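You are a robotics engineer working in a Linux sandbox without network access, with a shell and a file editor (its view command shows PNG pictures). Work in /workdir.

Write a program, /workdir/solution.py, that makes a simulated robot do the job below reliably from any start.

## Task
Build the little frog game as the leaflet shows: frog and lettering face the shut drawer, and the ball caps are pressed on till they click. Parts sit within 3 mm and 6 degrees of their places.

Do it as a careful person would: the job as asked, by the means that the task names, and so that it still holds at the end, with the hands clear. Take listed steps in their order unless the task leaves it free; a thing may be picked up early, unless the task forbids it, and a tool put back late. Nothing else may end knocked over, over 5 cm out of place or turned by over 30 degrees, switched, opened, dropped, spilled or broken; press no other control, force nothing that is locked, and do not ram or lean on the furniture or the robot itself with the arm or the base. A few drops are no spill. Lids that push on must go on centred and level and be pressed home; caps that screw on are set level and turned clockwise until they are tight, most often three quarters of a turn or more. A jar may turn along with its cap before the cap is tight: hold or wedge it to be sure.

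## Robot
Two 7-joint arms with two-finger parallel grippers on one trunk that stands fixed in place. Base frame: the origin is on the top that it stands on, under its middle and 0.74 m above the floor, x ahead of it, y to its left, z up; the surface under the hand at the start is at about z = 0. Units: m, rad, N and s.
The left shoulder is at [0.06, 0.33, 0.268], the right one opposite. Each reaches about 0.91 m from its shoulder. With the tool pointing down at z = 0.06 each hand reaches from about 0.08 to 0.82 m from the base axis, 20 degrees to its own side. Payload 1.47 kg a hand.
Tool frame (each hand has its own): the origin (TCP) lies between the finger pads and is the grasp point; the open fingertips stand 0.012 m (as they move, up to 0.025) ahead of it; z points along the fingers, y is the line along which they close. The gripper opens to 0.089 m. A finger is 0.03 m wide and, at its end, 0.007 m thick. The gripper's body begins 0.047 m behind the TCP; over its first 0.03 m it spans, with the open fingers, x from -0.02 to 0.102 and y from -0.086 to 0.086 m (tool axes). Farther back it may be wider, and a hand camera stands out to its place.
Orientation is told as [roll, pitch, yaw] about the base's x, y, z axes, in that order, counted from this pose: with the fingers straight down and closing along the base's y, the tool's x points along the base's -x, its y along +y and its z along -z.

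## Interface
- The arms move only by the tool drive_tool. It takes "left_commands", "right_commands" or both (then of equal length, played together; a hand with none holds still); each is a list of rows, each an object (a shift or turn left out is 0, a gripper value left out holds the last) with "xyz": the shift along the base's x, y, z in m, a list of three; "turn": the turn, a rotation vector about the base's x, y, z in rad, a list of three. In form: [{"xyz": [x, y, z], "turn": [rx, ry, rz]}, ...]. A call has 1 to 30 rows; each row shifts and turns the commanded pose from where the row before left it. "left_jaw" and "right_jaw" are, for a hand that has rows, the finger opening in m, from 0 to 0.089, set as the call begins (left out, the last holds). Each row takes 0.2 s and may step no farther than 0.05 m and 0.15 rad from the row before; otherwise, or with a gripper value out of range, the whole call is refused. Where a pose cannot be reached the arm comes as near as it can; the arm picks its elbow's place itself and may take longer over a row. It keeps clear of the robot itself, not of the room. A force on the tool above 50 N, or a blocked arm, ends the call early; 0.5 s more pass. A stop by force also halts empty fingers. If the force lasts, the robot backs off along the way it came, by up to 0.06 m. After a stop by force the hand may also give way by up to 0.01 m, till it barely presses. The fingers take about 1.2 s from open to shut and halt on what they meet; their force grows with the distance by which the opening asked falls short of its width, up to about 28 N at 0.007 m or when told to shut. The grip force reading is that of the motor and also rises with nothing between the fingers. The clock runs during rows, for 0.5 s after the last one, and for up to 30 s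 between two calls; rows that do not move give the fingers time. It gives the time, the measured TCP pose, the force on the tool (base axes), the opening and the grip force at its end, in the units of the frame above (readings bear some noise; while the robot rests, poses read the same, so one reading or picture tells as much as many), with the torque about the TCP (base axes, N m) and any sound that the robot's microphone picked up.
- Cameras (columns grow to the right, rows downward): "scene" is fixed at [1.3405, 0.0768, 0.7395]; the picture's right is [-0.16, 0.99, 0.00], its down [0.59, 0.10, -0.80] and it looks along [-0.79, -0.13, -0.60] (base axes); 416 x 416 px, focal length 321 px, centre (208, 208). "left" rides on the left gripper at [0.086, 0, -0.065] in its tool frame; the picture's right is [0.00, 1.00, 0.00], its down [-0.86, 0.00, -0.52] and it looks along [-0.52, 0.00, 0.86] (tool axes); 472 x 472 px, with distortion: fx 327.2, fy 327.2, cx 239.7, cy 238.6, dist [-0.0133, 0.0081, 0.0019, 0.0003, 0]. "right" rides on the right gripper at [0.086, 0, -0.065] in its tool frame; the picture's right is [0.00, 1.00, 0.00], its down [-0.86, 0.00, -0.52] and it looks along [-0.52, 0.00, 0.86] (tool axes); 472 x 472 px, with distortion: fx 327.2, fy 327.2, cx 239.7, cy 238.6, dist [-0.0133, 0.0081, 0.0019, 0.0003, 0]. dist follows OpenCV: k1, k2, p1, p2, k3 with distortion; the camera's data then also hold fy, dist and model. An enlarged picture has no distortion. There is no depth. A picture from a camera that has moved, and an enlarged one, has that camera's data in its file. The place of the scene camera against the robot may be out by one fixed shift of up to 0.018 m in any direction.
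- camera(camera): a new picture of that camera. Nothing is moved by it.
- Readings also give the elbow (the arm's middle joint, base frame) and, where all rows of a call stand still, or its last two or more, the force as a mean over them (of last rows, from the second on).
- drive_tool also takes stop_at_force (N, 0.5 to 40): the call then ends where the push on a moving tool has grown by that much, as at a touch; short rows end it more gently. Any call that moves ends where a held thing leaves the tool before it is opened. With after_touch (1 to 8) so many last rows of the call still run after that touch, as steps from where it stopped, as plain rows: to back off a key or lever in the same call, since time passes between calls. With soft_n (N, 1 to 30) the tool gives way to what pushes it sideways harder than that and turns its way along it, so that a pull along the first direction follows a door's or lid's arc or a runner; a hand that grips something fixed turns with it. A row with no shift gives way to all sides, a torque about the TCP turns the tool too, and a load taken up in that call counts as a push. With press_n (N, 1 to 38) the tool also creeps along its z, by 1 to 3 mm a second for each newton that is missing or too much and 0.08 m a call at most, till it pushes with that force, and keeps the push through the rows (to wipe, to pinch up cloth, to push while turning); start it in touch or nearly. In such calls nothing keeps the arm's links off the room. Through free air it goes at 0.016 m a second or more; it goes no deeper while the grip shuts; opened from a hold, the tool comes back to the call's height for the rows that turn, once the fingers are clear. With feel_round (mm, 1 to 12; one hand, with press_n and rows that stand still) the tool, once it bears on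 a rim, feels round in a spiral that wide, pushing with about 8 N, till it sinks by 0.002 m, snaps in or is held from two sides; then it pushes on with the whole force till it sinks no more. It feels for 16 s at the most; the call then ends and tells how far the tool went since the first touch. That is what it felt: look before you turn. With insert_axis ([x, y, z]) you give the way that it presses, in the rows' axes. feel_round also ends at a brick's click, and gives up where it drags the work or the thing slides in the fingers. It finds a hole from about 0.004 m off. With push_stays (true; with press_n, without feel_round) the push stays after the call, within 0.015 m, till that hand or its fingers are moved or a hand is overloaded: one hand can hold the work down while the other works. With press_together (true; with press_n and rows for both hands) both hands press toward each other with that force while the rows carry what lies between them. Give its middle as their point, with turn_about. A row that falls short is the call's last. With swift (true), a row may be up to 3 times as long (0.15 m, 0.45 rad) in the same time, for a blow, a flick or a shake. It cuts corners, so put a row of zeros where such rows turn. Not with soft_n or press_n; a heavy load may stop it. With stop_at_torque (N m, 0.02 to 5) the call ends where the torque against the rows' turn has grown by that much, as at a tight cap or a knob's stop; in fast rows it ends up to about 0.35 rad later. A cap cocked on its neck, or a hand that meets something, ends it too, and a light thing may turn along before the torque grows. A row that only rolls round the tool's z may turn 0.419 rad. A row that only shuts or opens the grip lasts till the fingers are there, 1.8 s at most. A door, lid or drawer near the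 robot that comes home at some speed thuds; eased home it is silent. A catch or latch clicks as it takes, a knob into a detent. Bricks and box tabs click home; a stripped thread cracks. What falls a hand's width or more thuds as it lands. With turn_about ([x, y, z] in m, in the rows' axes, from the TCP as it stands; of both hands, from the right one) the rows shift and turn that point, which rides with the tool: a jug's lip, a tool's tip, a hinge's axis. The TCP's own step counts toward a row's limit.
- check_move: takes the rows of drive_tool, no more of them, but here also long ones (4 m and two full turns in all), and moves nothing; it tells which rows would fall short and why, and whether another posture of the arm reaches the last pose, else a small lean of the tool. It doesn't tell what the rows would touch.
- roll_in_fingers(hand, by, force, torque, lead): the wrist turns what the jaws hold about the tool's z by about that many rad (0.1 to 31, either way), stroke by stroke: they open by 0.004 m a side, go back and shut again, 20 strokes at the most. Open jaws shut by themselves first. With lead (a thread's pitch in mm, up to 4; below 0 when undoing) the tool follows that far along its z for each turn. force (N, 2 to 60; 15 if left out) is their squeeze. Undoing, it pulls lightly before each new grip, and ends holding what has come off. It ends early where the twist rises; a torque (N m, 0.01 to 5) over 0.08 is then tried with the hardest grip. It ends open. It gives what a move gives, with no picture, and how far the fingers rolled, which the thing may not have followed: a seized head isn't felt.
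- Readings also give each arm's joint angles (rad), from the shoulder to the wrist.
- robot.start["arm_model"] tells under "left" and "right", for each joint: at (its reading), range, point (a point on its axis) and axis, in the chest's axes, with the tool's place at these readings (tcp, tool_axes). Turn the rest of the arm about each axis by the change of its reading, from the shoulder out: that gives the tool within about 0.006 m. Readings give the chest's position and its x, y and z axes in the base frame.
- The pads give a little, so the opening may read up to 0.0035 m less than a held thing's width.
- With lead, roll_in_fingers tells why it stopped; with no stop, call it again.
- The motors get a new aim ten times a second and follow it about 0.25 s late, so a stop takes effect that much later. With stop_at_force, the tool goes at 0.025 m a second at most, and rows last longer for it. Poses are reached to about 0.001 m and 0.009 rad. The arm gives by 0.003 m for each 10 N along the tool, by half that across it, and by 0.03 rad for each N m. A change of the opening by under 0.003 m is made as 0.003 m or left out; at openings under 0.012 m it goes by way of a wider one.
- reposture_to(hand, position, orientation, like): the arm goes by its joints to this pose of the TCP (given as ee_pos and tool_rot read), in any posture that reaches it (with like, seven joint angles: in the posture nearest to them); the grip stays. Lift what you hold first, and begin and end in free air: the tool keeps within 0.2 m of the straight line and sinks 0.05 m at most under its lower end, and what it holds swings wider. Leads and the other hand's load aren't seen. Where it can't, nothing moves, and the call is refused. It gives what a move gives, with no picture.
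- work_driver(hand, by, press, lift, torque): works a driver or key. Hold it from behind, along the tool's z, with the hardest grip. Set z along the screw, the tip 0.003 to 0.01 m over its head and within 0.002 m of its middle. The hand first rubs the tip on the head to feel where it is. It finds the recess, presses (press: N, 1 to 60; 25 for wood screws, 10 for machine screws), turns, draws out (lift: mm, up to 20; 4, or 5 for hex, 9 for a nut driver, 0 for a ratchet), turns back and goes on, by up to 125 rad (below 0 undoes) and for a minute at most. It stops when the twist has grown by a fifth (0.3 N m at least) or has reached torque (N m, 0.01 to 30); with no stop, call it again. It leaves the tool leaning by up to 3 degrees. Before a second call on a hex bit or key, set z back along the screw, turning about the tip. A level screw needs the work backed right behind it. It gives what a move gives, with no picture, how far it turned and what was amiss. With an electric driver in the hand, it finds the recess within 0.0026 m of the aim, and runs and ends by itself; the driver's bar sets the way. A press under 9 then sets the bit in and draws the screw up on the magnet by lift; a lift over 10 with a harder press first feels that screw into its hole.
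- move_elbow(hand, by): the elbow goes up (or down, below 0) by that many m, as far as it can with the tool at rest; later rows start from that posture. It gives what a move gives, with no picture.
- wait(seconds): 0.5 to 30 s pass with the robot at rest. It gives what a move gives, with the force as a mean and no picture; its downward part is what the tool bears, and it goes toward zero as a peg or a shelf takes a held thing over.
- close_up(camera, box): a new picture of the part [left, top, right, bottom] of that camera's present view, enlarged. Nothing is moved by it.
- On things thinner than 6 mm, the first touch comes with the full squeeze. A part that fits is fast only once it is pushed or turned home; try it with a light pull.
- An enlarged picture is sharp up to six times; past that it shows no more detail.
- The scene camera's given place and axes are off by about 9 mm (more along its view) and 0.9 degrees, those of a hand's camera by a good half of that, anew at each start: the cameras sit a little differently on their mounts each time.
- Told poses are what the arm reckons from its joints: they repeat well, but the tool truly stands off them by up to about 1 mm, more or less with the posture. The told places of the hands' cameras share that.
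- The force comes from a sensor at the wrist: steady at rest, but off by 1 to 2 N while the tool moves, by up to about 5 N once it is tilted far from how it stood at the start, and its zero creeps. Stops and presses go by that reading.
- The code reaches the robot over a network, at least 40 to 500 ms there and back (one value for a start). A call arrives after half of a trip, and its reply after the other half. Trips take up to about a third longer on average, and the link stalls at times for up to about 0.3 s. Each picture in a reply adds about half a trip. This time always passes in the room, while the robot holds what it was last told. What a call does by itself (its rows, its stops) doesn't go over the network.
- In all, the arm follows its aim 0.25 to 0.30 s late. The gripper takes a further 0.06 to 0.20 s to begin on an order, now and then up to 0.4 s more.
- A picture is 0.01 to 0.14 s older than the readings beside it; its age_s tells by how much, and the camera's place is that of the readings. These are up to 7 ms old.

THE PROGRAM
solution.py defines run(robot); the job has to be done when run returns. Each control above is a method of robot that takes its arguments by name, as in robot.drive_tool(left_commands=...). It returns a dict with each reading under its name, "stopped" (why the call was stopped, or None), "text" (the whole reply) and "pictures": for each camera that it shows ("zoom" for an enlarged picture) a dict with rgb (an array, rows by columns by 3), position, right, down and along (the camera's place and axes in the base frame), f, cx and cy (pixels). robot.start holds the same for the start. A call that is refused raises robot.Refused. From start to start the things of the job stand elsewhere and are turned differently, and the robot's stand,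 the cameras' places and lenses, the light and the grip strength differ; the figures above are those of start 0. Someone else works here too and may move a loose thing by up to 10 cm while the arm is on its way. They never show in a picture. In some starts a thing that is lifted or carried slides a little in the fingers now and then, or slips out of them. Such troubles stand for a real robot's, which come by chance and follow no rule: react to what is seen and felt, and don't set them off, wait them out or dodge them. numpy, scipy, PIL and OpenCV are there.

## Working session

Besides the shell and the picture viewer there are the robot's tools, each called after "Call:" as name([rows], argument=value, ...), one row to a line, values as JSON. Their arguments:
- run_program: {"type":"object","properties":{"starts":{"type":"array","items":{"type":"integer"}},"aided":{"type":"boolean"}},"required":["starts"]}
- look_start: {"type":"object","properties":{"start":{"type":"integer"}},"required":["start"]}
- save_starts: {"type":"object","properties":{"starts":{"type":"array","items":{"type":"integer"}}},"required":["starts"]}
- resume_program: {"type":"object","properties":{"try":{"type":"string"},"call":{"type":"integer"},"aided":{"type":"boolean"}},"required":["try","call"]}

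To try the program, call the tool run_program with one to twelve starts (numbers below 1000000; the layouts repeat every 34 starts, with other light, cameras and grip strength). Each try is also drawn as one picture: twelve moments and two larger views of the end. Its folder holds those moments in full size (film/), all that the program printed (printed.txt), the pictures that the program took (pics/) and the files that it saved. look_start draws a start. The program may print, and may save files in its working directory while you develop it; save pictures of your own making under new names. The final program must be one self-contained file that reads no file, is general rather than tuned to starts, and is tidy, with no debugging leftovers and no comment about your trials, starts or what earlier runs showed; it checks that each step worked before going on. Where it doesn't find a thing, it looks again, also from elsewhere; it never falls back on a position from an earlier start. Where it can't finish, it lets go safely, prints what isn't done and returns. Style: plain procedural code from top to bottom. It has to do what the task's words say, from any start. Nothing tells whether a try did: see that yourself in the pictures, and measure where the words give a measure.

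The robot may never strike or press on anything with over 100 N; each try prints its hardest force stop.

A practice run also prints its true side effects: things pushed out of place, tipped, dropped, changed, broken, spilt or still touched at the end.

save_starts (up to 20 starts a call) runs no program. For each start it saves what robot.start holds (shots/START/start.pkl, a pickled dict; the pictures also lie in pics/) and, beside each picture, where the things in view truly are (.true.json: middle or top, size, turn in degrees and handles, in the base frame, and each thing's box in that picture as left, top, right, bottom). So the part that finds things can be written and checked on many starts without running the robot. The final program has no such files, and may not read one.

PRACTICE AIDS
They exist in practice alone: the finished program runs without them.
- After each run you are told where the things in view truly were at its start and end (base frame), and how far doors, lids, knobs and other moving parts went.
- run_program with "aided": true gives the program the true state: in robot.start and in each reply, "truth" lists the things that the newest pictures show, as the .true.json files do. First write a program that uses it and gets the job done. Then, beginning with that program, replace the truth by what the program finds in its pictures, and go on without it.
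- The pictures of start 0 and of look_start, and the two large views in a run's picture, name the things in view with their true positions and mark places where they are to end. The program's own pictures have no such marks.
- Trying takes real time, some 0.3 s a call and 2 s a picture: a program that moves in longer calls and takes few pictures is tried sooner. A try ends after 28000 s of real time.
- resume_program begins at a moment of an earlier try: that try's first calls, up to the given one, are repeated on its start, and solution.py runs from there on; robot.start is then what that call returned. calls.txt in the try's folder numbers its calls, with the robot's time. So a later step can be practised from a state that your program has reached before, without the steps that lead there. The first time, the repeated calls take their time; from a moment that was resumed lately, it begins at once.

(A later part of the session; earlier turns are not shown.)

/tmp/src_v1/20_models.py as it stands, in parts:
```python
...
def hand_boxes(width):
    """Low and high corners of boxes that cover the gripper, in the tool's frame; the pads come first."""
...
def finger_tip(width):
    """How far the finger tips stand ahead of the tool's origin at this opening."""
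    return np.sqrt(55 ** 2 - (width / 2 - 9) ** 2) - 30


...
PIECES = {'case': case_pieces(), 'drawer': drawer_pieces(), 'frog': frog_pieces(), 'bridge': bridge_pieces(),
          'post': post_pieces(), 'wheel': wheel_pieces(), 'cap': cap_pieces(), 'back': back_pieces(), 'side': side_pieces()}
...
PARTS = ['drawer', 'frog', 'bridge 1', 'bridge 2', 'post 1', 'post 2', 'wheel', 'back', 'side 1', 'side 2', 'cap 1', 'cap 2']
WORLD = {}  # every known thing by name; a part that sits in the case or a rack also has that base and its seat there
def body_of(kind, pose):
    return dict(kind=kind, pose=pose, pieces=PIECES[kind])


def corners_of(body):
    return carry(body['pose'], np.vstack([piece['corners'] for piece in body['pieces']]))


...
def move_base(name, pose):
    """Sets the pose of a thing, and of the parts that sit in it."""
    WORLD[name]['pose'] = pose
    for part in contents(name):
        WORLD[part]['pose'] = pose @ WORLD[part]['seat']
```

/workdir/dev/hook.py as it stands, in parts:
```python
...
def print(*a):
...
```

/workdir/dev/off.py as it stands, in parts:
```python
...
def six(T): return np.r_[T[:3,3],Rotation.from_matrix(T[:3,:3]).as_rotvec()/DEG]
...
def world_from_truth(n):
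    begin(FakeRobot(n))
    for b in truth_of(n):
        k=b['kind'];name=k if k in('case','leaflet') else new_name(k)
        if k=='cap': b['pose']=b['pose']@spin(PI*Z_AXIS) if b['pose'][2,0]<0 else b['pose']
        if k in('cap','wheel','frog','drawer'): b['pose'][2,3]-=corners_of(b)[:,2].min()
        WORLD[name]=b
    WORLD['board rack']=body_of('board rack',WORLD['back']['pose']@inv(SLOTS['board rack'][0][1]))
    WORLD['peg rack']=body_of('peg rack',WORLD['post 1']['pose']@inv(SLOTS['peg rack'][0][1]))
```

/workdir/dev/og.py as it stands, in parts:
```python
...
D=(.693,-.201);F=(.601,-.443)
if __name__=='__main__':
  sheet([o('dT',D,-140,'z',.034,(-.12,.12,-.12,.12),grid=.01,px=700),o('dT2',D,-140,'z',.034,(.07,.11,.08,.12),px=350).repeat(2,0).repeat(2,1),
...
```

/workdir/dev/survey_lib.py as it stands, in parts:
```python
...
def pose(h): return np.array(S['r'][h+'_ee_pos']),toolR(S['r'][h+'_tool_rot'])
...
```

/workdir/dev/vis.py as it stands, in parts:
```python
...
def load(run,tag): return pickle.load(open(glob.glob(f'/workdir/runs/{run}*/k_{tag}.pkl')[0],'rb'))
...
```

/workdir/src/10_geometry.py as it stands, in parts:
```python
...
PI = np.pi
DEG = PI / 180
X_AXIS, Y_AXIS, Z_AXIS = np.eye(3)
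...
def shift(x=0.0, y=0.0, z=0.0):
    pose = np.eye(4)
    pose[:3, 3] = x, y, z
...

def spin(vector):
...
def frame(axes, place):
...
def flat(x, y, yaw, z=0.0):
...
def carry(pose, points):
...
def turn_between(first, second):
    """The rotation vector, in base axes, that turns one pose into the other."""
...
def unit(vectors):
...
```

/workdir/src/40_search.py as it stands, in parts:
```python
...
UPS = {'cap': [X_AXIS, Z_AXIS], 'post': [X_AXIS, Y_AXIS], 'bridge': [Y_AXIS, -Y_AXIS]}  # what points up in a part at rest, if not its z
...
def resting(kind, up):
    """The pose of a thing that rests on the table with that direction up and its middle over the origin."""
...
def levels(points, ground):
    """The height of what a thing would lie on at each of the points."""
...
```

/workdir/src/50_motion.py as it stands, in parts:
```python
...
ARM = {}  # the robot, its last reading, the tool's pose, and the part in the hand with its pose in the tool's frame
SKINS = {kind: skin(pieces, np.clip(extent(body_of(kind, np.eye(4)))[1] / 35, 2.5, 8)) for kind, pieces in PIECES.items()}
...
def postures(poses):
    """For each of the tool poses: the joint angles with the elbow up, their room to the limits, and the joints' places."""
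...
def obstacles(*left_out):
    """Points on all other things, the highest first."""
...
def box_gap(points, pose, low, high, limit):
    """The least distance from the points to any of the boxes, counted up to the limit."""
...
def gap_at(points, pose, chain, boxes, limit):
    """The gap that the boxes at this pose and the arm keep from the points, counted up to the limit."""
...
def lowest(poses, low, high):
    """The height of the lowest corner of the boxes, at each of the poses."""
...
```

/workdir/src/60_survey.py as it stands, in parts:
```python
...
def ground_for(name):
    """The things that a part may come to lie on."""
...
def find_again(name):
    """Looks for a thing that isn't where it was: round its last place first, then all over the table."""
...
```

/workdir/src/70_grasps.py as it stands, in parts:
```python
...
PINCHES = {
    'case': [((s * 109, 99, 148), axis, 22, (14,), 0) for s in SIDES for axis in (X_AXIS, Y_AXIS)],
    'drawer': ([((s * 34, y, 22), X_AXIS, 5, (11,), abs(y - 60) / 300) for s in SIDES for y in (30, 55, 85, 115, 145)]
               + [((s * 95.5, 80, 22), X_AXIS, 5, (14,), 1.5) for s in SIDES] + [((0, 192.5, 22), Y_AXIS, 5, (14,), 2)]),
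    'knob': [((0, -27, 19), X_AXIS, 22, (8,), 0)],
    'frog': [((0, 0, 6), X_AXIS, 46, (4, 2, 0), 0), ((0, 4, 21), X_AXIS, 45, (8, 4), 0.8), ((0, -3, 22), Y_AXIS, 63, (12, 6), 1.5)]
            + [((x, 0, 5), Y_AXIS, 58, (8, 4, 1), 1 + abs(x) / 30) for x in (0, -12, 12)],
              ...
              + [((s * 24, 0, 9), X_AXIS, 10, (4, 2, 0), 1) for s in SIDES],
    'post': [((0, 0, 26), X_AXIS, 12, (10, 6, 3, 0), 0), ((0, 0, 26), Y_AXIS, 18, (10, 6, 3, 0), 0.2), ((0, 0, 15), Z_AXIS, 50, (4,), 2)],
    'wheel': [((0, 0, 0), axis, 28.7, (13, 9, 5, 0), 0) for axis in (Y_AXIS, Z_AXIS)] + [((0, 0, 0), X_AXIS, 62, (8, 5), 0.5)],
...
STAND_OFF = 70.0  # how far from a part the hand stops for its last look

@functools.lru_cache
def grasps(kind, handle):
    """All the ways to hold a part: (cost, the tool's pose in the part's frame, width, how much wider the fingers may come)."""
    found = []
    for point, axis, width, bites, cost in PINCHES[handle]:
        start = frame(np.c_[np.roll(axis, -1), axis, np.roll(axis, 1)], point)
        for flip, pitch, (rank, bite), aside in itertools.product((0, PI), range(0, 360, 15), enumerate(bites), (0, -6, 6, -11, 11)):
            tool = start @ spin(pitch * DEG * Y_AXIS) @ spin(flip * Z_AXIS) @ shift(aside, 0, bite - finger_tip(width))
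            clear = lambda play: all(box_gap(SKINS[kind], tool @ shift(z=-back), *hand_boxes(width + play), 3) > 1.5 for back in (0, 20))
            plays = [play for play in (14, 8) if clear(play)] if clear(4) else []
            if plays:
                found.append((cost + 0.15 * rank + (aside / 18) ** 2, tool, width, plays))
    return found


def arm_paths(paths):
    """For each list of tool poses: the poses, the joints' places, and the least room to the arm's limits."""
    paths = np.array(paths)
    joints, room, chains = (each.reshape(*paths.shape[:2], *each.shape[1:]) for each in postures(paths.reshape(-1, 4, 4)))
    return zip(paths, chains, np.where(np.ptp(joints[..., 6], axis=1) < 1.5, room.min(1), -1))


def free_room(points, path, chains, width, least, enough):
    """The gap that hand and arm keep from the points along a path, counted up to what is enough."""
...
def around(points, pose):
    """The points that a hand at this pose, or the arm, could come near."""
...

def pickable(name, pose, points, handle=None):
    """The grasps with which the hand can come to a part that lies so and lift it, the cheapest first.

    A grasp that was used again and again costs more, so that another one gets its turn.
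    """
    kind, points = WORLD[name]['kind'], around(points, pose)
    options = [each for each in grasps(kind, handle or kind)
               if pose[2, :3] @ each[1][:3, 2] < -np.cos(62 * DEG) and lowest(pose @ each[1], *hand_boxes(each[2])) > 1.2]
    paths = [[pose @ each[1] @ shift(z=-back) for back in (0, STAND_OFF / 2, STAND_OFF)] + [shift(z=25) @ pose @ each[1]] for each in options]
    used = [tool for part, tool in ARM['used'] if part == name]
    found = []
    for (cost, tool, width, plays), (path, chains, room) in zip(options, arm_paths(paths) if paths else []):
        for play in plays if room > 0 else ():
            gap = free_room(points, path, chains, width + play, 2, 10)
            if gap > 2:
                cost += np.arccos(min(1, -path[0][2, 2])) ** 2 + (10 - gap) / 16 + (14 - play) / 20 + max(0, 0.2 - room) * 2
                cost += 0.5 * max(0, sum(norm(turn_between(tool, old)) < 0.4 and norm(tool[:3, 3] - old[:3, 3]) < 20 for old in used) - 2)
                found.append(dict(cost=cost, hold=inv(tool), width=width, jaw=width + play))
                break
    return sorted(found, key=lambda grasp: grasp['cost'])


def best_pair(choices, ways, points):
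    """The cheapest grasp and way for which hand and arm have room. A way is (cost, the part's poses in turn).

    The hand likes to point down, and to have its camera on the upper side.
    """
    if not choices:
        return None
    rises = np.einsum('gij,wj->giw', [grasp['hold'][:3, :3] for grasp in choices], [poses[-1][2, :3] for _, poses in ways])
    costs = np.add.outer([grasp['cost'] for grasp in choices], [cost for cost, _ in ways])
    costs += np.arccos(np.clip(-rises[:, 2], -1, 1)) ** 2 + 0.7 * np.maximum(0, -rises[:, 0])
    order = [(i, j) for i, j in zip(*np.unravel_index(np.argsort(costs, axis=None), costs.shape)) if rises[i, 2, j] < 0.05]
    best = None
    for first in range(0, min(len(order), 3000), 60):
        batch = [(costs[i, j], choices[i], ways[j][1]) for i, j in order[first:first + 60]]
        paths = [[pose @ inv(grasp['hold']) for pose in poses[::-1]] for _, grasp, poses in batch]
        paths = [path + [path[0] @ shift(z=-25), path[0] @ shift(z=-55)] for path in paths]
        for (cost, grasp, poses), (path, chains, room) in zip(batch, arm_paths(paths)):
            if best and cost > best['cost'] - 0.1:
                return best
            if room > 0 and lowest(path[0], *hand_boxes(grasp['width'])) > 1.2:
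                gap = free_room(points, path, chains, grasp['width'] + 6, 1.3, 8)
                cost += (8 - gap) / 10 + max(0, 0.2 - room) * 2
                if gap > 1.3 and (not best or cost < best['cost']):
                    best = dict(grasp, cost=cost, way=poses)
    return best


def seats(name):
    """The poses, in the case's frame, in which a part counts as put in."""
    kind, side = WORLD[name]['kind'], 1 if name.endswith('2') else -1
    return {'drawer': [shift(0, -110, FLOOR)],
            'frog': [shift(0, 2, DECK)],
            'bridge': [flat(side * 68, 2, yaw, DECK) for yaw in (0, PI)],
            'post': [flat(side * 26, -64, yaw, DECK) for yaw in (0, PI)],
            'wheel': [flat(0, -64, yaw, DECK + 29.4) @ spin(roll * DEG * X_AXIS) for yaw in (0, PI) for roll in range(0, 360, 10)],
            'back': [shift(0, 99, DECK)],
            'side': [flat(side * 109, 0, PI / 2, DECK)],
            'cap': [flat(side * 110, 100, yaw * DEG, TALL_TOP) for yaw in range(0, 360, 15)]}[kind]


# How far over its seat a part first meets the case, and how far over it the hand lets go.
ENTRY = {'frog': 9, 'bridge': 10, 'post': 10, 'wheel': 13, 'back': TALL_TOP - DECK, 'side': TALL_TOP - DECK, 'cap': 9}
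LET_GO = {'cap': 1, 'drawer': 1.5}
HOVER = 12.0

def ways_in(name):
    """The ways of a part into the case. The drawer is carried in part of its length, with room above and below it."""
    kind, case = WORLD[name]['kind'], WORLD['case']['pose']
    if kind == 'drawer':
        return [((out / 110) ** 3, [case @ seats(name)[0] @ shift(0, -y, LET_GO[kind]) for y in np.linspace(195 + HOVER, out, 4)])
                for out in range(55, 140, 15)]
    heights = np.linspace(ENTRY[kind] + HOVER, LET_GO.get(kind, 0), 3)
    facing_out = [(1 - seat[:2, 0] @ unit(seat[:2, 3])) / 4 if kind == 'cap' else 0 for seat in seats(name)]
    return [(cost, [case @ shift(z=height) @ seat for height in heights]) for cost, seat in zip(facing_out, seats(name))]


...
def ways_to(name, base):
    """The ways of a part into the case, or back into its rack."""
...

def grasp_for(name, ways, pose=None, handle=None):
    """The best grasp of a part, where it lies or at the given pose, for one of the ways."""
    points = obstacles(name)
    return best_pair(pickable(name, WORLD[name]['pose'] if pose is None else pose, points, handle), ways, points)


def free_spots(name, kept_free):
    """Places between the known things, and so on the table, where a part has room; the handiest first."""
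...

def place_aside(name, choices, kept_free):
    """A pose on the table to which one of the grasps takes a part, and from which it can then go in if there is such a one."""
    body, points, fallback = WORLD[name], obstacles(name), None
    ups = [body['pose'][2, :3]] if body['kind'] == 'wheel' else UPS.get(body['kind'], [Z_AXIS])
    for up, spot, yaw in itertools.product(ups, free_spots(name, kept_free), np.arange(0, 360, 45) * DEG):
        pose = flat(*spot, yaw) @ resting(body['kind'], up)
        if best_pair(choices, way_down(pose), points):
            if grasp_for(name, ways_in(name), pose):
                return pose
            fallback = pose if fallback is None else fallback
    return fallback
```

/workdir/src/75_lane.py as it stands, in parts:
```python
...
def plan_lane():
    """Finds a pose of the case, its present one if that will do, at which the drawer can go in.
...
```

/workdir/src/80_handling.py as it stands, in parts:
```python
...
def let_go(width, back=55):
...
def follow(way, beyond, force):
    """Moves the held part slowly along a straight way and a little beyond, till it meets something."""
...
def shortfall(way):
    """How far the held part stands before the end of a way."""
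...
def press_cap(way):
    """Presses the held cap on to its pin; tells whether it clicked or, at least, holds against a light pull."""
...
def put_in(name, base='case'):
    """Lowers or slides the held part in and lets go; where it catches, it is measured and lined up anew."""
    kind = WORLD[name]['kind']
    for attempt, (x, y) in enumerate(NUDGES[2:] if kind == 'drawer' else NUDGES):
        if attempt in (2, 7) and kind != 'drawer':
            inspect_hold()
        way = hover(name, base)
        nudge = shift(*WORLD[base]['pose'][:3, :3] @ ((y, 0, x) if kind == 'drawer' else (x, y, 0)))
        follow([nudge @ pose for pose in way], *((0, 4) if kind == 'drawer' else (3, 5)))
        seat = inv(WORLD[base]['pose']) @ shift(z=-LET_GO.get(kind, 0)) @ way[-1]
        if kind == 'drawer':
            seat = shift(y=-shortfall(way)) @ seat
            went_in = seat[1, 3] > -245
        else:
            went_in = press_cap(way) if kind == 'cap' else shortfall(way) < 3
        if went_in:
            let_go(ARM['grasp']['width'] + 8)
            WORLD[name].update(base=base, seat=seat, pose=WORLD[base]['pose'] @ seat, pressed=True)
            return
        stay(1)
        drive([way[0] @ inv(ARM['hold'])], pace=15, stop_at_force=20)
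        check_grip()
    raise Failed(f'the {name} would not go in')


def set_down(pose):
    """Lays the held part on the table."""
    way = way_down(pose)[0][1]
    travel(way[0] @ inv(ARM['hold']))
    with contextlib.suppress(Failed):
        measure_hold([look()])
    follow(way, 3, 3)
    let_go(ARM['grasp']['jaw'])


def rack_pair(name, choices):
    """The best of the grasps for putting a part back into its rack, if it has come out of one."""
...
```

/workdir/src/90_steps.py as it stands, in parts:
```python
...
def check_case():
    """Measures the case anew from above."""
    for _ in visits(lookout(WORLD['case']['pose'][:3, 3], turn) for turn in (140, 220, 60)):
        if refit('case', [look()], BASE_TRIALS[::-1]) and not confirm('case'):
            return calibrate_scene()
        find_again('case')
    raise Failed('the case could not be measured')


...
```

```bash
def check_seat(name, views):
    """Makes sure that a part sits in its place, with a closer look where the views leave a doubt."""
    body, planned = WORLD[name], WORLD[name]['seat']
    if seen_near_seat(name, views, SEAT_TRIALS[:1]) and at_seat(name):
        return
    trace('DOUBT', name)
    body.update(seat=planned, pose=WORLD['case']['pose'] @ planned)
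    middle, radius = extent(body)
    views = close_views(middle, radius + 70)
    if not refit('case', views[:-1] or views):
        check_case()
    trials = SEAT_TRIALS + [(40, (2, 40, 0.5, 0.004, 0.004, 0.02))] * (name == 'drawer')
    if not seen_near_seat(name, views, trials, WORLD['case']['pose']):
        find_again(name)
    note_base(name)
    if not at_seat(name):
        raise Failed(f"the {name} isn't in its place")


def note_base(name):
    """Counts a part as being in the case, or not, by where it was last seen. A cap counts only once it was pressed on."""
    body = WORLD[name]
    seat = inv(WORLD['case']['pose']) @ body['pose']
    if name == 'drawer':
        inside = abs(seat[0, 3]) < 6 and -260 < seat[1, 3] < -100 and abs(yaw_of(seat)) < 0.1
    else:
        inside = at_seat(name) and (body['kind'] != 'cap' or body.get('pressed'))
    body.update(base='case' if inside else None, seat=seat, pressed=inside)


def fit_part(name):
    """Does one step of the leaflet; after any mishap it takes stock and tries again."""
    body, trouble = WORLD[name], None
    for _ in range(12):
        try:
            if ARM['held']:
                free_hand()
            if body.get('lost'):
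                find_again(name)
            if not body.get('base'):
                note_base(name)
            if body['base'] != 'case':
                fetch(name)
                put_in(name)
            if name == 'drawer' and not at_seat(name):
                shut_drawer()
            views = [look()]
            refit('case', views)
            return check_seat(name, views)
        except (Failed, ARM['robot'].Refused) as mishap:
            trace('TROUBLE', mishap)
            trouble = mishap
    raise Failed(trouble)


def inspect_game():
    """Looks the finished game over; gives the parts that aren't in their places."""
    views = close_views(*extent(WORLD['case']))
    refit('case', views[:-1] or views)
    amiss = []
    for name in PARTS:
        try:
            check_seat(name, views)
        except Failed:
            amiss.append(name)
    return amiss


def clear_hand():
    """Lets go of anything that is still held, and takes the hand up and away."""
    for release in (free_hand, lay_anywhere):
        if ARM['held']:
            with contextlib.suppress(Failed, ARM['robot'].Refused):
                release()
    with contextlib.suppress(Failed, ARM['robot'].Refused):
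        travel(raised(ARM['tool'], 300))


def run(robot):
    begin(robot)
    to_do = list(PARTS)
    try:
        survey()
        for _ in range(3):
            while to_do:
                fit_part(to_do[0])
                to_do.pop(0)
            to_do = inspect_game()
            if not to_do:
                break
    except (Failed, robot.Refused) as trouble:
        print(f'Stopped: {trouble}.')
    clear_hand()
    print('Not done: ' + ', '.join(to_do) + '.' if to_do else 'The game is built.')
E
sed -i "s/def seen_near_seat(name, views, trials):/def seen_near_seat(name, views, trials):/; s/found = best_fit(body, views, others_than(name), trials)/found = best_fit(body, views, others_than(name), trials, WORLD['case']['pose'])/; s/seen_near_seat(name, views, trials, WORLD\['case'\]\['pose'\])/seen_near_seat(name, views, trials)/" src/90_steps.py
cat > dev/full.py <<'E'
_fit_part, _run, _find_again, _examine = fit_part, run, find_again, examine
def fit_part(name):
    save_state(name.replace(' ', ''))
    try: _fit_part(name)
    except Failed as e:
        trace('GAVE UP', name, e, truth(WORLD[name]['kind'])); _print('gave up', name); raise
def run(robot):
    try: _run(_Proxy(robot))
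    except Exception: print(_tb.format_exc()); _print('EXC', _tb.format_exc()[-200:])
    print('=== END')
def find_again(name):
    trace('AGAIN', name); save_state('again%d' % DEV['calls']); old = WORLD[name]['pose']; _find_again(name); trace('AGAIN found', name, six(WORLD[name]['pose']), 'moved', WORLD[name]['pose'][:2, 3] - old[:2, 3])
def examine(name, spot):
    b = _examine(name, spot); trace('AGAIN examined', spot, b['merit'], b['score']); return b
E
sed -i "s/ARM.setdefault('heard', '');/ARM.setdefault('heard', ''); ARM.setdefault('used', []);/" dev/hook.py
cat dev/lanes.py; python dev/build.py hook full
```

```text
exec(open('/workdir/dev/off.py').read())
ims=[]
def plot(path,txt):
    im=np.full((380,380,3),255,np.uint8);P=lambda p:np.round(np.c_[(p[:,1]+750)/3.2,(p[:,0]+150)/3.2]).astype(np.int32)
    for k,b in WORLD.items():
        for pc in b['pieces']: cv2.polylines(im,[cv2.convexHull(P(carry(b['pose'],pc['corners'])))],True,(0,0,0) if k!='case' else (0,150,0),1)
    for T in path[1:]: cv2.polylines(im,[cv2.convexHull(P(carry(T,FOOTPRINT)))],True,(255,200,120),1)
    if path:
        cv2.polylines(im,[cv2.convexHull(P(carry(path[-1],FOOTPRINT)))],True,(255,0,0),1);cv2.polylines(im,[cv2.convexHull(P(carry(path[-1],LANE)))],True,(0,0,255),1)
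    cv2.putText(im,txt,(3,372),0,.42,(0,0,200),1);return im
for n in ([int(a) for a in sys.argv[1:]] or range(34)):
    world_from_truth(n);t=time.time();c=WORLD['case']['pose']
    try: path,inway=plan_lane()
    except Failed as e: print(n,e);ims.append(plot([],'%d FAIL'%n));continue
    g=walking_grasp(path) if len(path)>1 else None
    d=six(inv(c)@path[-1]);txt='%d: %d steps %.0fmm %.0fdeg %s'%(n,len(path)-1,norm(d[:2]),d[5],inway)
    ims.append(plot(path,txt));o=''
    for name in inway:
        p=place_aside(name,pickable(name,WORLD[name]['pose'],obstacles(name)),swept_area(path));o+=' aside %s'%(None if p is None else p[:2,3].round())
        if p is not None: WORLD[name]['pose']=p
    move_base('case',path[-1]);bad=[]
    for name in PARTS:
        gg=grasp_for(name,ways_in(name))
        if not gg or gg['cost']>3: bad.append((name,gg and round(gg['cost'],1)))
        WORLD[name].update(base='case',seat=seats(name)[0]);move_base('case',path[-1])
    print(txt,'walk',g and g['worth'],o,bad,'%.1fs'%(time.time()-t),flush=True)
for k in range(0,len(ims),12): sheet(ims[k:k+12],4,'/tmp/l%d.png'%(k//12))
2020 lines
```

```bash
cd /workdir; sed -i 's/BASE_TRIALS\[::-1\]/BASE_TRIALS[2:]/' src/90_steps.py
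cat > /tmp/g.py <<'E'
exec(open('/workdir/dev/off.py').read())
for k in PINCHES:
    t=time.time();g=grasps('drawer' if k=='knob' else k,k)
    from collections import Counter
    print(k,len(g),dict(Counter((x[2],x[3][0]) for x in g)),'%.1fs'%(time.time()-t))
E
python /tmp/g.py; timeout 500 python dev/lanes.py 0 1 2 3 4 5 6 7
```

```text
case 546 {(22, 14): 546} 2.5s
drawer 488 {(5, 14): 488} 10.5s
knob 103 {(22, 14): 103} 0.9s
frog 2432 {(46, 14): 690, (45, 14): 129, (63, 14): 135, (58, 14): 1478} 30.6s
bridge 1788 {(12, 14): 480, (58, 14): 720, (10, 14): 588} 6.6s
post 2160 {(12, 14): 960, (18, 14): 960, (50, 14): 240} 4.1s
wheel 2400 {(28.7, 14): 1920, (62, 14): 480} 7.8s
back 146 {(6, 14): 146} 2.0s
side 127 {(6, 14): 127} 1.6s
cap 1920 {(25, 14): 1440, (35, 14): 480} 4.4s
0: 0 steps 0mm 0deg ['cap 1'] walk None  aside [568.  70.] [('cap 1', np.float64(3.5)), ('cap 2', None)] 90.1s
1: 0 steps 0mm -0deg ['cap 1', 'cap 2'] walk None  aside [ 548. -370.] aside [ 648. -470.] [('cap 1', np.float64(3.5))] 24.6s
2: 0 steps 0mm -0deg ['frog', 'cap 2'] walk None  aside [ 610. -467.] aside [528. 110.] [] 26.6s
3: 16 steps 22mm -80deg ['frog', 'wheel', 'cap 1'] walk (np.int64(17), np.float64(0.6970971238358856))  aside [ 530. -287.] aside [ 290. -110.] aside [ 428. -190.] [] 37.0s
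4: 0 steps 0mm -0deg ['cap 1', 'cap 2'] walk None  aside [ 548. -250.] aside [ 408. -270.] [('cap 1', np.float64(3.3)), ('cap 2', np.float64(3.5))] 30.0s
5: 4 steps 45mm 10deg ['frog'] walk (np.int64(5), np.float64(0.6226482122535502))  aside [ 250. -227.] [('cap 2', None)] 26.6s
6: 7 steps 81mm -0deg ['frog', 'wheel'] walk (np.int64(8), np.float64(0.5856202413778511))  aside [ 370. -367.] aside [ 290. -210.] [('cap 2', None)] 25.3s
7: 0 steps 0mm 0deg ['frog'] walk None  aside [ 690. -507.] [] 25.1s
```

```bash
cd /workdir; python - <<'E'
p='src/70_grasps.py';s=open(p).read()
a,b=s.index('@functools.lru_cache\ndef grasps'),s.index('def arm_paths')
s=s[:a]+'''@functools.lru_cache
def grasps(handle):
    """All the ways to lay the fingers on a part: (cost, the tool's pose in the part's frame, width)."""
    found = []
    for point, axis, width, bites, cost in PINCHES[handle]:
        start = frame(np.c_[np.roll(axis, -1), axis, np.roll(axis, 1)], point)
        for flip, pitch, (rank, bite), aside in itertools.product((0, PI), range(0, 360, 15), enumerate(bites), (0, -6, 6, -11, 11)):
            tool = start @ spin(pitch * DEG * Y_AXIS) @ spin(flip * Z_AXIS) @ shift(aside, 0, bite - finger_tip(width))
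            found.append((cost + 0.15 * rank + (aside / 18) ** 2, tool, width))
    return found


'''+s[b:]
a,b=s.index('def pickable'),s.index('def seats')
s=s[:a]+'''def pickable(name, pose, points, handle=None):
    """The grasps with which the hand can come to a part that lies so and lift it, the cheapest first.

    Of grasps that differ only in how deep they go, the cheapest two are kept. One that was used again and again costs
    more, so that another gets its turn.
    """
    kind, points = WORLD[name]['kind'], around(points, pose)
    options = [each for each in sorted(grasps(handle or kind), key=lambda each: each[0])
               if pose[2, :3] @ each[1][:3, 2] < -np.cos(62 * DEG) and lowest(pose @ each[1], *hand_boxes(each[2])) > 1.2]
    paths = [[pose @ tool @ shift(z=-back) for back in (0, STAND_OFF / 2, STAND_OFF)] + [shift(z=25) @ pose @ tool] for _, tool, _ in options]
    used = [tool for part, tool in ARM['used'] if part == name]
    found = []
    for (cost, tool, width), (path, chains, room) in zip(options, arm_paths(paths) if paths else []):
        if room > 0 and all(box_gap(SKINS[kind], tool @ shift(z=-back), *hand_boxes(width + play), 2) > 1.5 for back, play in ((0, 4), (20, 8))):
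            for play in (14, 8):
                gap = free_room(points, path, chains, width + play, 2, 10)
                if gap > 2:
                    cost += np.arccos(min(1, -path[0][2, 2])) ** 2 + (10 - gap) / 16 + (14 - play) / 20 + max(0, 0.2 - room) * 2
                    cost += 0.5 * max(0, sum(norm(turn_between(tool, old)) < 0.4 and norm(tool[:3, 3] - old[:3, 3]) < 20 for old in used) - 2)
                    found.append(dict(cost=cost, hold=inv(tool), width=width, jaw=width + play))
                    break
    return sorted(found, key=lambda grasp: grasp['cost'])


'''+s[s.index('def best_pair'):b]+s[b:]
s=s.replace('''    Of grasps that differ only in how deep they go, the cheapest two are kept. One that was used again and again costs
    more, so that another gets its turn.''','''    A grasp that was used again and again costs more, so that another one gets its turn.''').replace("in sorted(grasps(handle or kind), key=lambda each: each[0])","in grasps(handle or kind)")
open(p,'w').write(s)
E
cat > /tmp/g.py <<'E'
exec(open('/workdir/dev/off.py').read())
import cProfile,pstats
world_from_truth(0);c=WORLD['case']['pose']
pr=cProfile.Profile();pr.enable()
for name in PARTS:
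    t=time.time();pts=obstacles(name);ch=pickable(name,WORLD[name]['pose'],pts);t1=time.time();gg=best_pair(ch,ways_in(name),pts)
    print(name,len(ch),'%.1f %.1f'%(t1-t,time.time()-t1),gg and (round(gg['cost'],2),six(inv(gg['hold'])).round(),gg['width']), norm(WORLD[name]['pose'][:2,3]-ARM['shoulder'][:2]).round())
    WORLD[name].update(base='case',seat=seats(name)[0]);move_base('case',c)
pr.disable();pstats.Stats(pr).sort_stats('tottime').print_stats(6)
E
python /tmp/g.py | cut -c1-160 | grep -v '^$'
```

```text
drawer 328 2.9 0.1 (np.float64(0.22), array([ -34.,   30.,   36.,  127., -127.,    0.]), 5) 611.0
frog 174 3.0 0.1 (np.float64(0.41), array([  -0.,    0.,   29.,  127., -127.,    0.]), 46) 551.0
bridge 1 176 2.9 0.0 (np.float64(-0.0), array([ -0.,   0.,  56., 180.,   0.,   0.]), 12) 619.0
bridge 2 128 2.0 0.0 (np.float64(-0.0), array([ -0.,   0.,  56., 180.,   0.,   0.]), 12) 654.0
post 1 289 2.6 0.1 (np.float64(-0.0), array([  -0.,    0.,   41.,  127., -127.,    0.]), 12) 581.0
post 2 312 2.5 0.1 (np.float64(-0.0), array([  -0.,    0.,   41.,  127., -127.,    0.]), 12) 594.0
wheel 121 1.1 0.9 (np.float64(0.56), array([ -0.,   0.,  20.,   0., 180.,   0.]), 28.7) 655.0
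back 76 0.8 0.0 (np.float64(-0.0), array([ -0.,  -0., 117., 180.,   0.,   0.]), 6) 411.0
side 1 99 1.3 0.0 (np.float64(0.05), array([ 20.,  -0.,  65., 180.,   0.,   0.]), 6) 454.0
side 2 91 1.1 0.0 (np.float64(0.05), array([ 20.,  -0.,  65., 180.,   0.,   0.]), 6) 498.0
cap 1 95 1.5 0.2 (np.float64(2.4), array([  20.,    0.,   23.,   -0., -120.,   -0.]), 25) 381.0
cap 2 7 0.1 0.4 None 749.0
         3371997 function calls (3371863 primitive calls) in 23.844 seconds
   Ordered by: internal time
   List reduced from 212 to 6 due to restriction <6>
   ncalls  tottime  percall  cumtime  percall filename:lineno(function)
    16160    9.539    0.001   13.000    0.001 /workdir/src/50_motion.py:77(box_gap)
   247858    5.795    0.000    5.795    0.000 {method 'reduce' of 'numpy.ufunc' objects}
     9862    2.753    0.000    7.132    0.001 /workdir/src/50_motion.py:86(arm_gap)
      435    0.712    0.002    1.225    0.003 /workdir/src/50_motion.py:23(forward)
```

```bash
cd /workdir; cat > dev/cover.py <<'E'
exec(open('/workdir/dev/off.py').read())
def stable(kind):
    ps=PIECES[kind];vol=np.array([spatial.ConvexHull(p['corners']).volume for p in ps]);c=sum(v*p['middle'] for v,p in zip(vol,ps))/vol.sum()
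    pts=corners_of(body_of(kind,np.eye(4)));h=spatial.ConvexHull(pts);out=[]
    for s,e in zip(h.simplices,h.equations):
        d=-(e[:3]@c+e[3]);q=c+d*e[:3];A=np.vstack([pts[s].T,np.ones(3)]);w=np.linalg.lstsq(A,np.r_[q,1],rcond=None)[0]
        if w.min()>-1e-6 and all(-e[:3]@o[0]<.97 for o in out): out.append((-e[:3],d))
    return out
if __name__=='__main__' and len(sys.argv)==1:
    for k in ('frog','bridge','post','wheel'): print(k,[(u.round(2).tolist(),round(d,1)) for u,d in stable(k)])
else:
  rng=np.random.default_rng(int(sys.argv[3]) if len(sys.argv)>3 else 0)
  name=sys.argv[1].replace('_',' ');kind=name.split()[0]
  ups={'cap':[X_AXIS],'post':[X_AXIS,Y_AXIS],'bridge':[Y_AXIS],'wheel':[Z_AXIS]}.get(kind) or [u for u,d in stable(kind) if u[2]<.95]
  for it in range(int(sys.argv[2])):
    n=int(rng.integers(34));world_from_truth(n)
    for k,b in list(WORLD.items()):
        if b['kind'] in('post','bridge','back','side'):
            r='peg rack' if b['kind'] in('post','bridge') else 'board rack';st=inv(WORLD[r]['pose'])@b['pose'];b.update(base=r,seat=st,rack=r,slot=st)
    try: f=f'/tmp/lane{n}.pkl';path,inway=pickle.load(open(f,'rb'))
    except Exception: path,inway=plan_lane();pickle.dump((path,inway),open(f,'wb'))
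    for k in inway:
        if k!=name: WORLD[k]['lost']=True
    for k in PARTS[:PARTS.index(name)]: WORLD[k].update(base='case',seat=seats(k)[0],lost=False)
    move_base('case',path[-1]);a=WORLD[name]['pose'][:3,3];b=(path[-1]@seats(name)[0])[:3,3];WORLD[name]['base']=None
    pts=obstacles(name);tree=spatial.cKDTree(pts)
    while 1:
        p=a+(b-a)*rng.uniform(0,1)+rng.normal(0,50,3);p[2]=0;up=ups[rng.integers(len(ups))];lv=levels(p,ground_for(name))
        pose=flat(p[0],p[1],rng.uniform(0,7),lv)@resting(kind,up);sk=carry(pose,SKINS[kind])
        if lv<60 and tree.query(sk[sk[:,2]>lv+4])[0].min()>3 and np.ptp(levels(sk,ground_for(name)))<1: break
    gap=spatial.cKDTree(pts[pts[:,2]>lv+3]).query(sk)[0].min()
    WORLD[name]['pose']=pose;t=time.time();ch=pickable(name,pose,pts);g=best_pair(ch,ways_in(name),pts);res='direct %.1f w%g'%(g['cost'],g['width']) if g else None
    if not g:
        g=rack_pair(name,ch);res='rack %.1f w%g'%(g['cost'],g['width']) if g else None
    if not g:
        q=place_aside(name,ch,corners_of(WORLD['case']));res='NONE' if q is None else 'aside up %s then %s'%(q[2,:3].round(1),bool(grasp_for(name,ways_in(name),q)))
    print(n,name,'up',up.round(1),'lv %.0f gap %.0f r %.0f n %d'%(lv,gap,norm(p[:2]-ARM['shoulder'][:2]),len(ch)),res,'%.0fs'%(time.time()-t),flush=True)
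E
python dev/cover.py; (timeout 500 python dev/cover.py bridge_2 10 > /tmp/c1.txt 2>&1; timeout 200 python dev/cover.py post_2 10 >> /tmp/c1.txt 2>&1) & timeout 500 python dev/cover.py frog 14 1 > /tmp/c2.txt 2>&1; wait; cat /tmp/c1.txt /tmp/c2.txt
```

```text
frog [([0.27, 0.96, 0.0], np.float64(33.4)), ([-0.27, 0.96, -0.0], np.float64(33.4)), ([0.99, 0.02, -0.12], np.float64(21.7)), ([-0.99, 0.02, -0.12], np.float64(21.7)), ([-0.27, -0.71, -0.65], np.float64(24.4)), ([0.11, -0.71, -0.69], np.float64(24.2)), ([0.41, -0.69, -0.6], np.float64(24.2)), ([0.0, 0.0, 1.0], np.float64(25.2)), ([-0.0, 0.99, 0.16], np.float64(31.9))]
bridge [([0.98, 0.0, -0.2], np.float64(27.4)), ([0.2, 0.0, -0.98], np.float64(23.2)), ([0.0, 0.0, 1.0], np.float64(32.3)), ([-0.98, -0.0, -0.2], np.float64(27.4)), ([-0.83, 0.0, -0.56], np.float64(25.5)), ([0.83, -0.0, -0.56], np.float64(25.5)), ([0.56, -0.0, -0.83], np.float64(24.0)), ([-0.0, 1.0, 0.0], np.float64(6.0)), ([-0.0, -1.0, -0.0], np.float64(6.0)), ([-0.2, 0.0, -0.98], np.float64(23.2)), ([-0.56, -0.0, -0.83], np.float64(24.0))]
post [([-0.0, 1.0, -0.0], np.float64(9.0)), ([-1.0, 0.0, 0.0], np.float64(6.0)), ([1.0, 0.0, 0.0], np.float64(6.0)), ([-0.0, -1.0, 0.0], np.float64(9.0)), ([0.0, 0.0, -1.0], np.float64(24.7)), ([-0.0, -0.0, 1.0], np.float64(25.3))]
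wheel [([0.76, 0.46, -0.46], np.float64(24.5)), ([-0.76, 0.46, 0.46], np.float64(24.5)), ([0.76, 0.46, 0.46], np.float64(24.5)), ([0.76, -0.46, 0.46], np.float64(24.5)), ([0.76, -0.46, -0.46], np.float64(24.5)), ([-0.76, -0.46, 0.46], np.float64(24.5)), ([-0.76, 0.46, -0.46], np.float64(24.5)), ([-0.76, -0.46, -0.46], np.float64(24.5)), ([0.0, 1.0, 0.0], np.float64(14.4)), ([0.0, 0.71, 0.71], np.float64(19.0)), ([0.0, 0.71, -0.71], np.float64(19.0)), ([0.0, -0.0, -1.0], np.float64(14.4)), ([0.0, 0.0, 1.0], np.float64(14.4)), ([0.0, -0.71, 0.71], np.float64(19.0)), ([0.0, -0.71, -0.71], np.float64(19.0)), ([-0.0, -1.0, -0.0], np.float64(14.4)), ([1.0, -0.0, -0.0], np.float64(31.0)), ([-1.0, -0.0, 0.0], np.float64(31.0))]
Still running in the background as job /tmp/bash_jobs.1000/fd89e1c9ce58 (pid 6595).
```

```bash
cat /tmp/c1.txt /tmp/c2.txt
```

```text
28 bridge 2 up [0. 1. 0.] lv 0 gap 20 r 551 n 24 aside up [0. 1. 0.] then False 83s
21 bridge 2 up [0. 1. 0.] lv 58 gap 12 r 339 n 16 aside up [0. 1. 0.] then False 63s
23 bridge 2 up [0. 1. 0.] lv 14 gap 42 r 628 n 110 aside up [0. 1. 0.] then False 58s
13 bridge 2 up [0. 1. 0.] lv 0 gap 11 r 521 n 13 aside up [0. 1. 0.] then False 100s
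24 bridge 2 up [0. 1. 0.] lv 58 gap 11 r 459 n 84 aside up [0. 1. 0.] then False 64s
21 bridge 2 up [0. 1. 0.] lv 14 gap 68 r 628 n 94 aside up [0. 1. 0.] then False 63s
28 post 2 up [1. 0. 0.] lv 0 gap 6 r 560 n 10 direct 2.9 w18 1s
4 post 2 up [0. 1. 0.] lv 58 gap 24 r 475 n 16 direct 2.3 w12 4s
28 post 2 up [0. 1. 0.] lv 0 gap 32 r 612 n 71 aside up [0. 1. 0.] then True 16s
13 post 2 up [1. 0. 0.] lv 0 gap 48 r 627 n 42 aside up [1. 0. 0.] then True 2s
26 post 2 up [0. 1. 0.] lv 14 gap 106 r 608 n 100 aside up [0. 1. 0.] then True 5s
6 post 2 up [1. 0. 0.] lv 0 gap 11 r 578 n 28 direct 3.6 w18 1s
14 post 2 up [0. 1. 0.] lv 58 gap 11 r 527 n 1 aside up [0. 1. 0.] then False 45s
16 frog up [-0.3 -0.7 -0.6] lv 58 gap 6 r 408 n 378 NONE 5s
9 frog up [ 0.4 -0.7 -0.6] lv 0 gap 97 r 504 n 326 NONE 3s
27 frog up [ 1.   0.  -0.1] lv 58 gap 21 r 461 n 224 aside up [0. 0. 1.] then True 9s
30 frog up [-0.3  1.  -0. ] lv 0 gap 25 r 366 n 14 direct 2.9 w45 4s
25 frog up [-0.   1.   0.2] lv 58 gap 22 r 356 n 148 NONE 5s
14 frog up [-0.3 -0.7 -0.6] lv 0 gap 27 r 353 n 124 NONE 5s
14 frog up [0.3 1.  0. ] lv 0 gap 22 r 381 n 31 NONE 3s
7 frog up [ 0.4 -0.7 -0.6] lv 0 gap 53 r 629 n 283 NONE 7s
6 frog up [ 0.4 -0.7 -0.6] lv 0 gap 45 r 629 n 85 NONE 2s
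29 frog up [0.3 1.  0. ] lv 58 gap 17 r 379 n 51 direct 2.5 w46 1s
23 frog up [-0.3 -0.7 -0.6] lv 0 gap 22 r 572 n 158 NONE 4s
13 frog up [ 0.4 -0.7 -0.6] lv 0 gap 61 r 497 n 267 NONE 4s
12 frog up [ 0.4 -0.7 -0.6] lv 0 gap 17 r 484 n 159 NONE 8s
4 frog up [-1.   0.  -0.1] lv 0 gap 24 r 417 n 272 direct 3.4 w63 6s
```

```bash
cd /workdir; kill -- -$(cat /tmp/bash_jobs.1000/fd89e1c9ce58/pid) 2>/dev/null; cat > /tmp/g.py <<'E'
exec(open('/workdir/dev/off.py').read())
from collections import Counter
world_from_truth(13)
for k in ('post 1','post 2','bridge 1','bridge 2'): print(k,six(inv(WORLD['peg rack']['pose'])@WORLD[k]['pose']))
name='post 2';b=WORLD[name];b.update(rack='peg rack',slot=inv(WORLD['peg rack']['pose'])@b['pose'])
WORLD['post 1']['lost']=True;WORLD['bridge 1']['lost']=True;WORLD['bridge 2']['lost']=True
pts=obstacles(name);c=Counter()
for cost,tool,w in grasps('post'):
    if w==50 or cost>0.21: continue
    for i,(_,way) in enumerate(ways_to(name,'peg rack')):
        T=way[-1]@tool;tilt=np.degrees(np.arccos(-T[2,2]))
        if 25<tilt<65 and abs(tool[0,3]*tool[1,3])<1e-6:
            j,room,ch=postures([T]);print(w,i,round(tilt),'from',(-T[:2,2]).round(1),'cam',T[2,0].round(1),'room %.2f'%room[0],j[0].round(1),'gap %.1f'%gap_at(pts,T,ch[0],hand_boxes(w+6),9)) if i==0 and round(tilt)==45 and cost in(0,.2) else 0
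E
python /tmp/g.py
```

```text
post 1 [-97.5   0.   16.    0.    0.    0. ]
post 2 [-47.3    0.71  16.     0.     0.     0.  ]
bridge 1 [22.71  0.   16.    0.    0.   90.  ]
bridge 2 [97.66  0.   16.    0.    0.   90.  ]
12 0 45 from [-0.5 -0.5] cam -0.7 room -0.86 [ 1.2  0.5  0.   2.5  0.5 -0.7  3. ] gap -18.2
12 0 45 from [0.5 0.5] cam 0.7 room -1.00 [ 1.   1.6  0.  -0.   0.2  2.3 -2.9] gap 8.6
12 0 45 from [-0.5 -0.5] cam 0.7 room -0.86 [ 1.2  0.5  0.   2.5  0.5 -0.7 -0.1] gap -18.2
12 0 45 from [0.5 0.5] cam -0.7 room -1.00 [ 1.   1.6  0.  -0.   0.2  2.3  0.2] gap 8.6
18 0 45 from [ 0.5 -0.5] cam -0.7 room 0.79 [0.7 0.5 0.  2.  1.  1.  0.8] gap 0.0
18 0 45 from [-0.5  0.5] cam 0.7 room 0.53 [ 1.3  0.8  0.   1.6 -0.7  1.3  2.4] gap 8.7
18 0 45 from [ 0.5 -0.5] cam 0.7 room 0.63 [ 0.7  0.5  0.   2.   1.   1.  -2.3] gap 0.0
18 0 45 from [-0.5  0.5] cam -0.7 room 0.89 [ 1.3  0.8  0.   1.6 -0.7  1.3 -0.7] gap 2.5
```

```bash
cd /workdir; python - <<'E'
def sub(path, old, new, count=1):
    s=open(path).read(); assert s.count(old)>=1, (path, old[:60]); open(path,'w').write(s.replace(old,new,count))
p='src/70_grasps.py';s=open(p).read()
a,b=s.index("    'frog': [((0, 0, 6)"),s.index("    'post': [")
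s=s[:a]+'''    'frog': ([((0, y, 6), X_AXIS, 46, (4, 2, 0), abs(y) / 30) for y in (0, -17, 17)]
             + [((0, 10, 21), X_AXIS, 45, (12, 8, 4), 0.8), ((0, -3, 22), Y_AXIS, 63, (12, 6), 1.5)]
             + [((x, 0, 5), Y_AXIS, 58, (8, 4, 1), 1 + abs(x) / 30) for x in (0, -12, 12)]),
    'bridge': [((0, 0, 41), Y_AXIS, 12, (10, 6), 0), ((0, 0, 10), X_AXIS, 58, (4, 2, 0), 0.5), ((0, 0, 16), X_AXIS, 58, (3, 1, -1), 0.7)],
'''+s[b:]
open(p,'w').write(s)
sub(p,'''# How far over its seat a part first meets the case, and how far over it the hand lets go.
''','''# How far over its seat a part first meets the case, and how far over it the hand may let go.
''')
sub(p,"LET_GO = {'cap': 1, 'drawer': 1.5}","LET_GO = {'drawer': (1.5,), 'frog': (0, 2, 4), 'bridge': (0, 2.5, 5), 'post': (0, 4), 'cap': (1,)}")
s=open(p).read()
a,b=s.index("def ways_in"),s.index("def grasp_for")
s=s[:a]+'''def ways_in(name, base='case'):
    """The ways of a part into the case, or back into its rack. The drawer is carried in for a part of its length."""
    kind, pose = WORLD[name]['kind'], WORLD[base]['pose']
    if kind == 'drawer':
        return [((out / 110) ** 3, [pose @ seats(name)[0] @ shift(0, -y, LET_GO[kind][0]) for y in np.linspace(195 + HOVER, out, 4)])
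                for out in range(55, 140, 15)]
    entry = ENTRY[kind] if base == 'case' else 18
    facing_in = lambda seat: (1 - seat[:2, 0] @ unit(seat[:2, 3])) / 4 if kind == 'cap' else 0
    return [(facing_in(seat) + rank / 2, [pose @ shift(z=height) @ seat for height in np.linspace(entry + HOVER, drop, 3)])
            for seat in seats(name, base) for rank, drop in enumerate(LET_GO.get(kind, (0,)))]


def way_down(pose):
    return [(0, [shift(z=height) @ pose for height in (30, 15, 0)])]


'''+s[b:]
a=s.index("def place_aside")
s=s[:a]+'''# A frog that can't be set down upright is let go leaning, so that it settles on its plate, or else laid on its side or face.
FROG_UPS = [(0, 0, 1), (0, -0.25, 1), (0, 0.25, 1), (0, -0.55, 1), (0, 0.55, 1), (0.35, 0, 1), (-0.35, 0, 1), (1, 0, -0.1), (-1, 0, -0.1), (0, 1, 0.15)]


def place_aside(name, choices, kept_free):
    """A pose on the table to which one of the grasps takes a part, and from which it can then go in if there is such a one."""
    body, points, found = WORLD[name], obstacles(name), []
    ups = {'wheel': [Y_AXIS, Z_AXIS, -Y_AXIS, -Z_AXIS], 'frog': FROG_UPS}.get(body['kind']) or UPS.get(body['kind'], [Z_AXIS])
    for up, spot, yaw in itertools.product(ups, free_spots(name, kept_free), np.arange(0, 360, 45) * DEG):
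        pose = flat(*spot, yaw) @ resting(body['kind'], up)
        if len(found) < 24 and best_pair(choices, way_down(pose), points):
            if grasp_for(name, ways_in(name), pose):
                return pose
            found.append(pose)
    return found[0] if found else None
'''
s=s.replace('''def seats(name):
    """The poses, in the case's frame, in which a part counts as put in."""
''','''def seats(name, base='case'):
    """The poses, in the frame of the case or of its rack, in which a part counts as put in."""
    if base != 'case':
        return [WORLD[name]['slot'] @ spin(yaw * Z_AXIS) for yaw in (0, PI)]
''')
open(p,'w').write(s)
p='src/80_handling.py'
sub(p,'ways_to(','ways_in(',9)
sub(p,'''        seat = inv(WORLD[base]['pose']) @ shift(z=-LET_GO.get(kind, 0)) @ way[-1]
        if kind == 'drawer':
            seat = shift(y=-shortfall(way)) @ seat
            went_in = seat[1, 3] > -245
        else:
            went_in = press_cap(way) if kind == 'cap' else shortfall(way) < 3
''','''        seat = inv(WORLD[base]['pose']) @ way[-1]
        drop = seat[2, 3] - seats(name, base)[0][2, 3]
        seat = shift(0, -shortfall(way) * (kind == 'drawer'), -drop) @ seat
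        if kind == 'drawer':
            went_in = seat[1, 3] > -245
        else:
            went_in = press_cap(way) if kind == 'cap' else shortfall(way) < min(3, 6.5 - drop)
''')
sub(p,'''    """Lays the held part on the table."""
    way = way_down(pose)[0][1]
''','''    """Lays the held part on the table."""
    name, way = ARM['held'], way_down(pose)[0][1]
''')
sub(p,'''    follow(way, 3, 3)
    let_go(ARM['grasp']['jaw'])
''','''    follow(way, 3, 3)
    let_go(ARM['grasp']['jaw'])
    if name == 'frog' and pose[2, 2] < 0.99:
        find_again(name)
''')
E
(timeout 270 python dev/cover.py bridge_2 12 > /tmp/c1.txt 2>&1; timeout 250 python dev/cover.py cap_2 14 >> /tmp/c1.txt 2>&1) & timeout 520 python dev/cover.py frog 14 1 > /tmp/c2.txt 2>&1; wait; cat /tmp/c1.txt /tmp/c2.txt
```

```text
28 bridge 2 up [0. 1. 0.] lv 0 gap 20 r 551 n 28 aside up [0. 1. 0.] then True 7s
21 bridge 2 up [0. 1. 0.] lv 58 gap 12 r 339 n 8 aside up [0. 1. 0.] then True 8s
23 bridge 2 up [0. 1. 0.] lv 14 gap 42 r 628 n 178 aside up [0. 1. 0.] then True 5s
13 bridge 2 up [0. 1. 0.] lv 0 gap 11 r 521 n 30 aside up [0. 1. 0.] then True 8s
24 bridge 2 up [0. 1. 0.] lv 58 gap 11 r 459 n 92 aside up [0. 1. 0.] then True 9s
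21 bridge 2 up [0. 1. 0.] lv 14 gap 68 r 628 n 147 direct 5.0 w58 2s
3 bridge 2 up [0. 1. 0.] lv 14 gap 73 r 641 n 139 direct 4.3 w58 4s
12 bridge 2 up [0. 1. 0.] lv 58 gap 12 r 561 n 185 aside up [0. 1. 0.] then False 25s
25 bridge 2 up [0. 1. 0.] lv 0 gap 19 r 627 n 128 direct 4.3 w58 1s
17 bridge 2 up [0. 1. 0.] lv 0 gap 4 r 453 n 36 aside up [0. 1. 0.] then True 3s
22 bridge 2 up [0. 1. 0.] lv 58 gap 22 r 429 n 171 aside up [0. 1. 0.] then True 9s
16 bridge 2 up [0. 1. 0.] lv 58 gap 10 r 465 n 0 NONE 1s
28 cap 2 up [1. 0. 0.] lv 0 gap 162 r 644 n 75 direct 2.9 w25 0s
21 cap 2 up [1. 0. 0.] lv 0 gap 37 r 407 n 16 aside up [1. 0. 0.] then True 5s
22 cap 2 up [1. 0. 0.] lv 0 gap 6 r 282 n 0 NONE 2s
0 cap 2 up [1. 0. 0.] lv 0 gap 43 r 625 n 82 direct 2.8 w25 1s
0 cap 2 up [1. 0. 0.] lv 0 gap 28 r 609 n 29 direct 3.4 w25 1s
22 cap 2 up [1. 0. 0.] lv 0 gap 34 r 360 n 0 NONE 2s
19 cap 2 up [1. 0. 0.] lv 58 gap 14 r 474 n 6 direct 4.6 w25 5s
24 cap 2 up [1. 0. 0.] lv 0 gap 108 r 498 n 86 direct 2.1 w25 1s
26 cap 2 up [1. 0. 0.] lv 58 gap 18 r 352 n 0 NONE 8s
1 cap 2 up [1. 0. 0.] lv 0 gap 17 r 598 n 0 NONE 2s
7 cap 2 up [1. 0. 0.] lv 0 gap 178 r 665 n 99 direct 2.7 w25 1s
16 cap 2 up [1. 0. 0.] lv 0 gap 75 r 455 n 104 direct 2.1 w25 1s
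30 cap 2 up [1. 0. 0.] lv 0 gap 148 r 594 n 81 direct 2.4 w25 1s
31 cap 2 up [1. 0. 0.] lv 58 gap 9 r 341 n 0 NONE 9s
16 frog up [-0.3 -0.7 -0.6] lv 58 gap 6 r 408 n 499 aside up [-1.   0.  -0.1] then True 19s
9 frog up [ 0.4 -0.7 -0.6] lv 0 gap 97 r 504 n 600 aside up [ 0.  -0.5  0.9] then True 20s
27 frog up [ 1.   0.  -0.1] lv 58 gap 21 r 461 n 224 aside up [0. 0. 1.] then True 9s
30 frog up [-0.3  1.  -0. ] lv 0 gap 25 r 366 n 49 direct 3.2 w45 6s
25 frog up [-0.   1.   0.2] lv 58 gap 22 r 356 n 426 aside up [0. 0. 1.] then True 12s
14 frog up [-0.3 -0.7 -0.6] lv 0 gap 27 r 353 n 363 aside up [ 0.  -0.5  0.9] then True 20s
14 frog up [0.3 1.  0. ] lv 0 gap 22 r 381 n 99 aside up [0.  1.  0.1] then False 115s
7 frog up [ 0.4 -0.7 -0.6] lv 0 gap 53 r 629 n 449 aside up [ 0.  -0.5  0.9] then True 20s
6 frog up [ 0.4 -0.7 -0.6] lv 0 gap 45 r 629 n 194 aside up [-1.   0.  -0.1] then True 14s
29 frog up [0.3 1.  0. ] lv 58 gap 17 r 379 n 100 direct 2.5 w46 2s
23 frog up [-0.3 -0.7 -0.6] lv 0 gap 22 r 572 n 429 aside up [-1.   0.  -0.1] then True 22s
13 frog up [ 0.4 -0.7 -0.6] lv 0 gap 61 r 497 n 450 aside up [ 0.  -0.5  0.9] then True 20s
12 frog up [ 0.4 -0.7 -0.6] lv 0 gap 17 r 484 n 436 aside up [ 0.  -0.5  0.9] then True 27s
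4 frog up [-1.   0.  -0.1] lv 0 gap 24 r 417 n 272 direct 3.4 w63 4s
```

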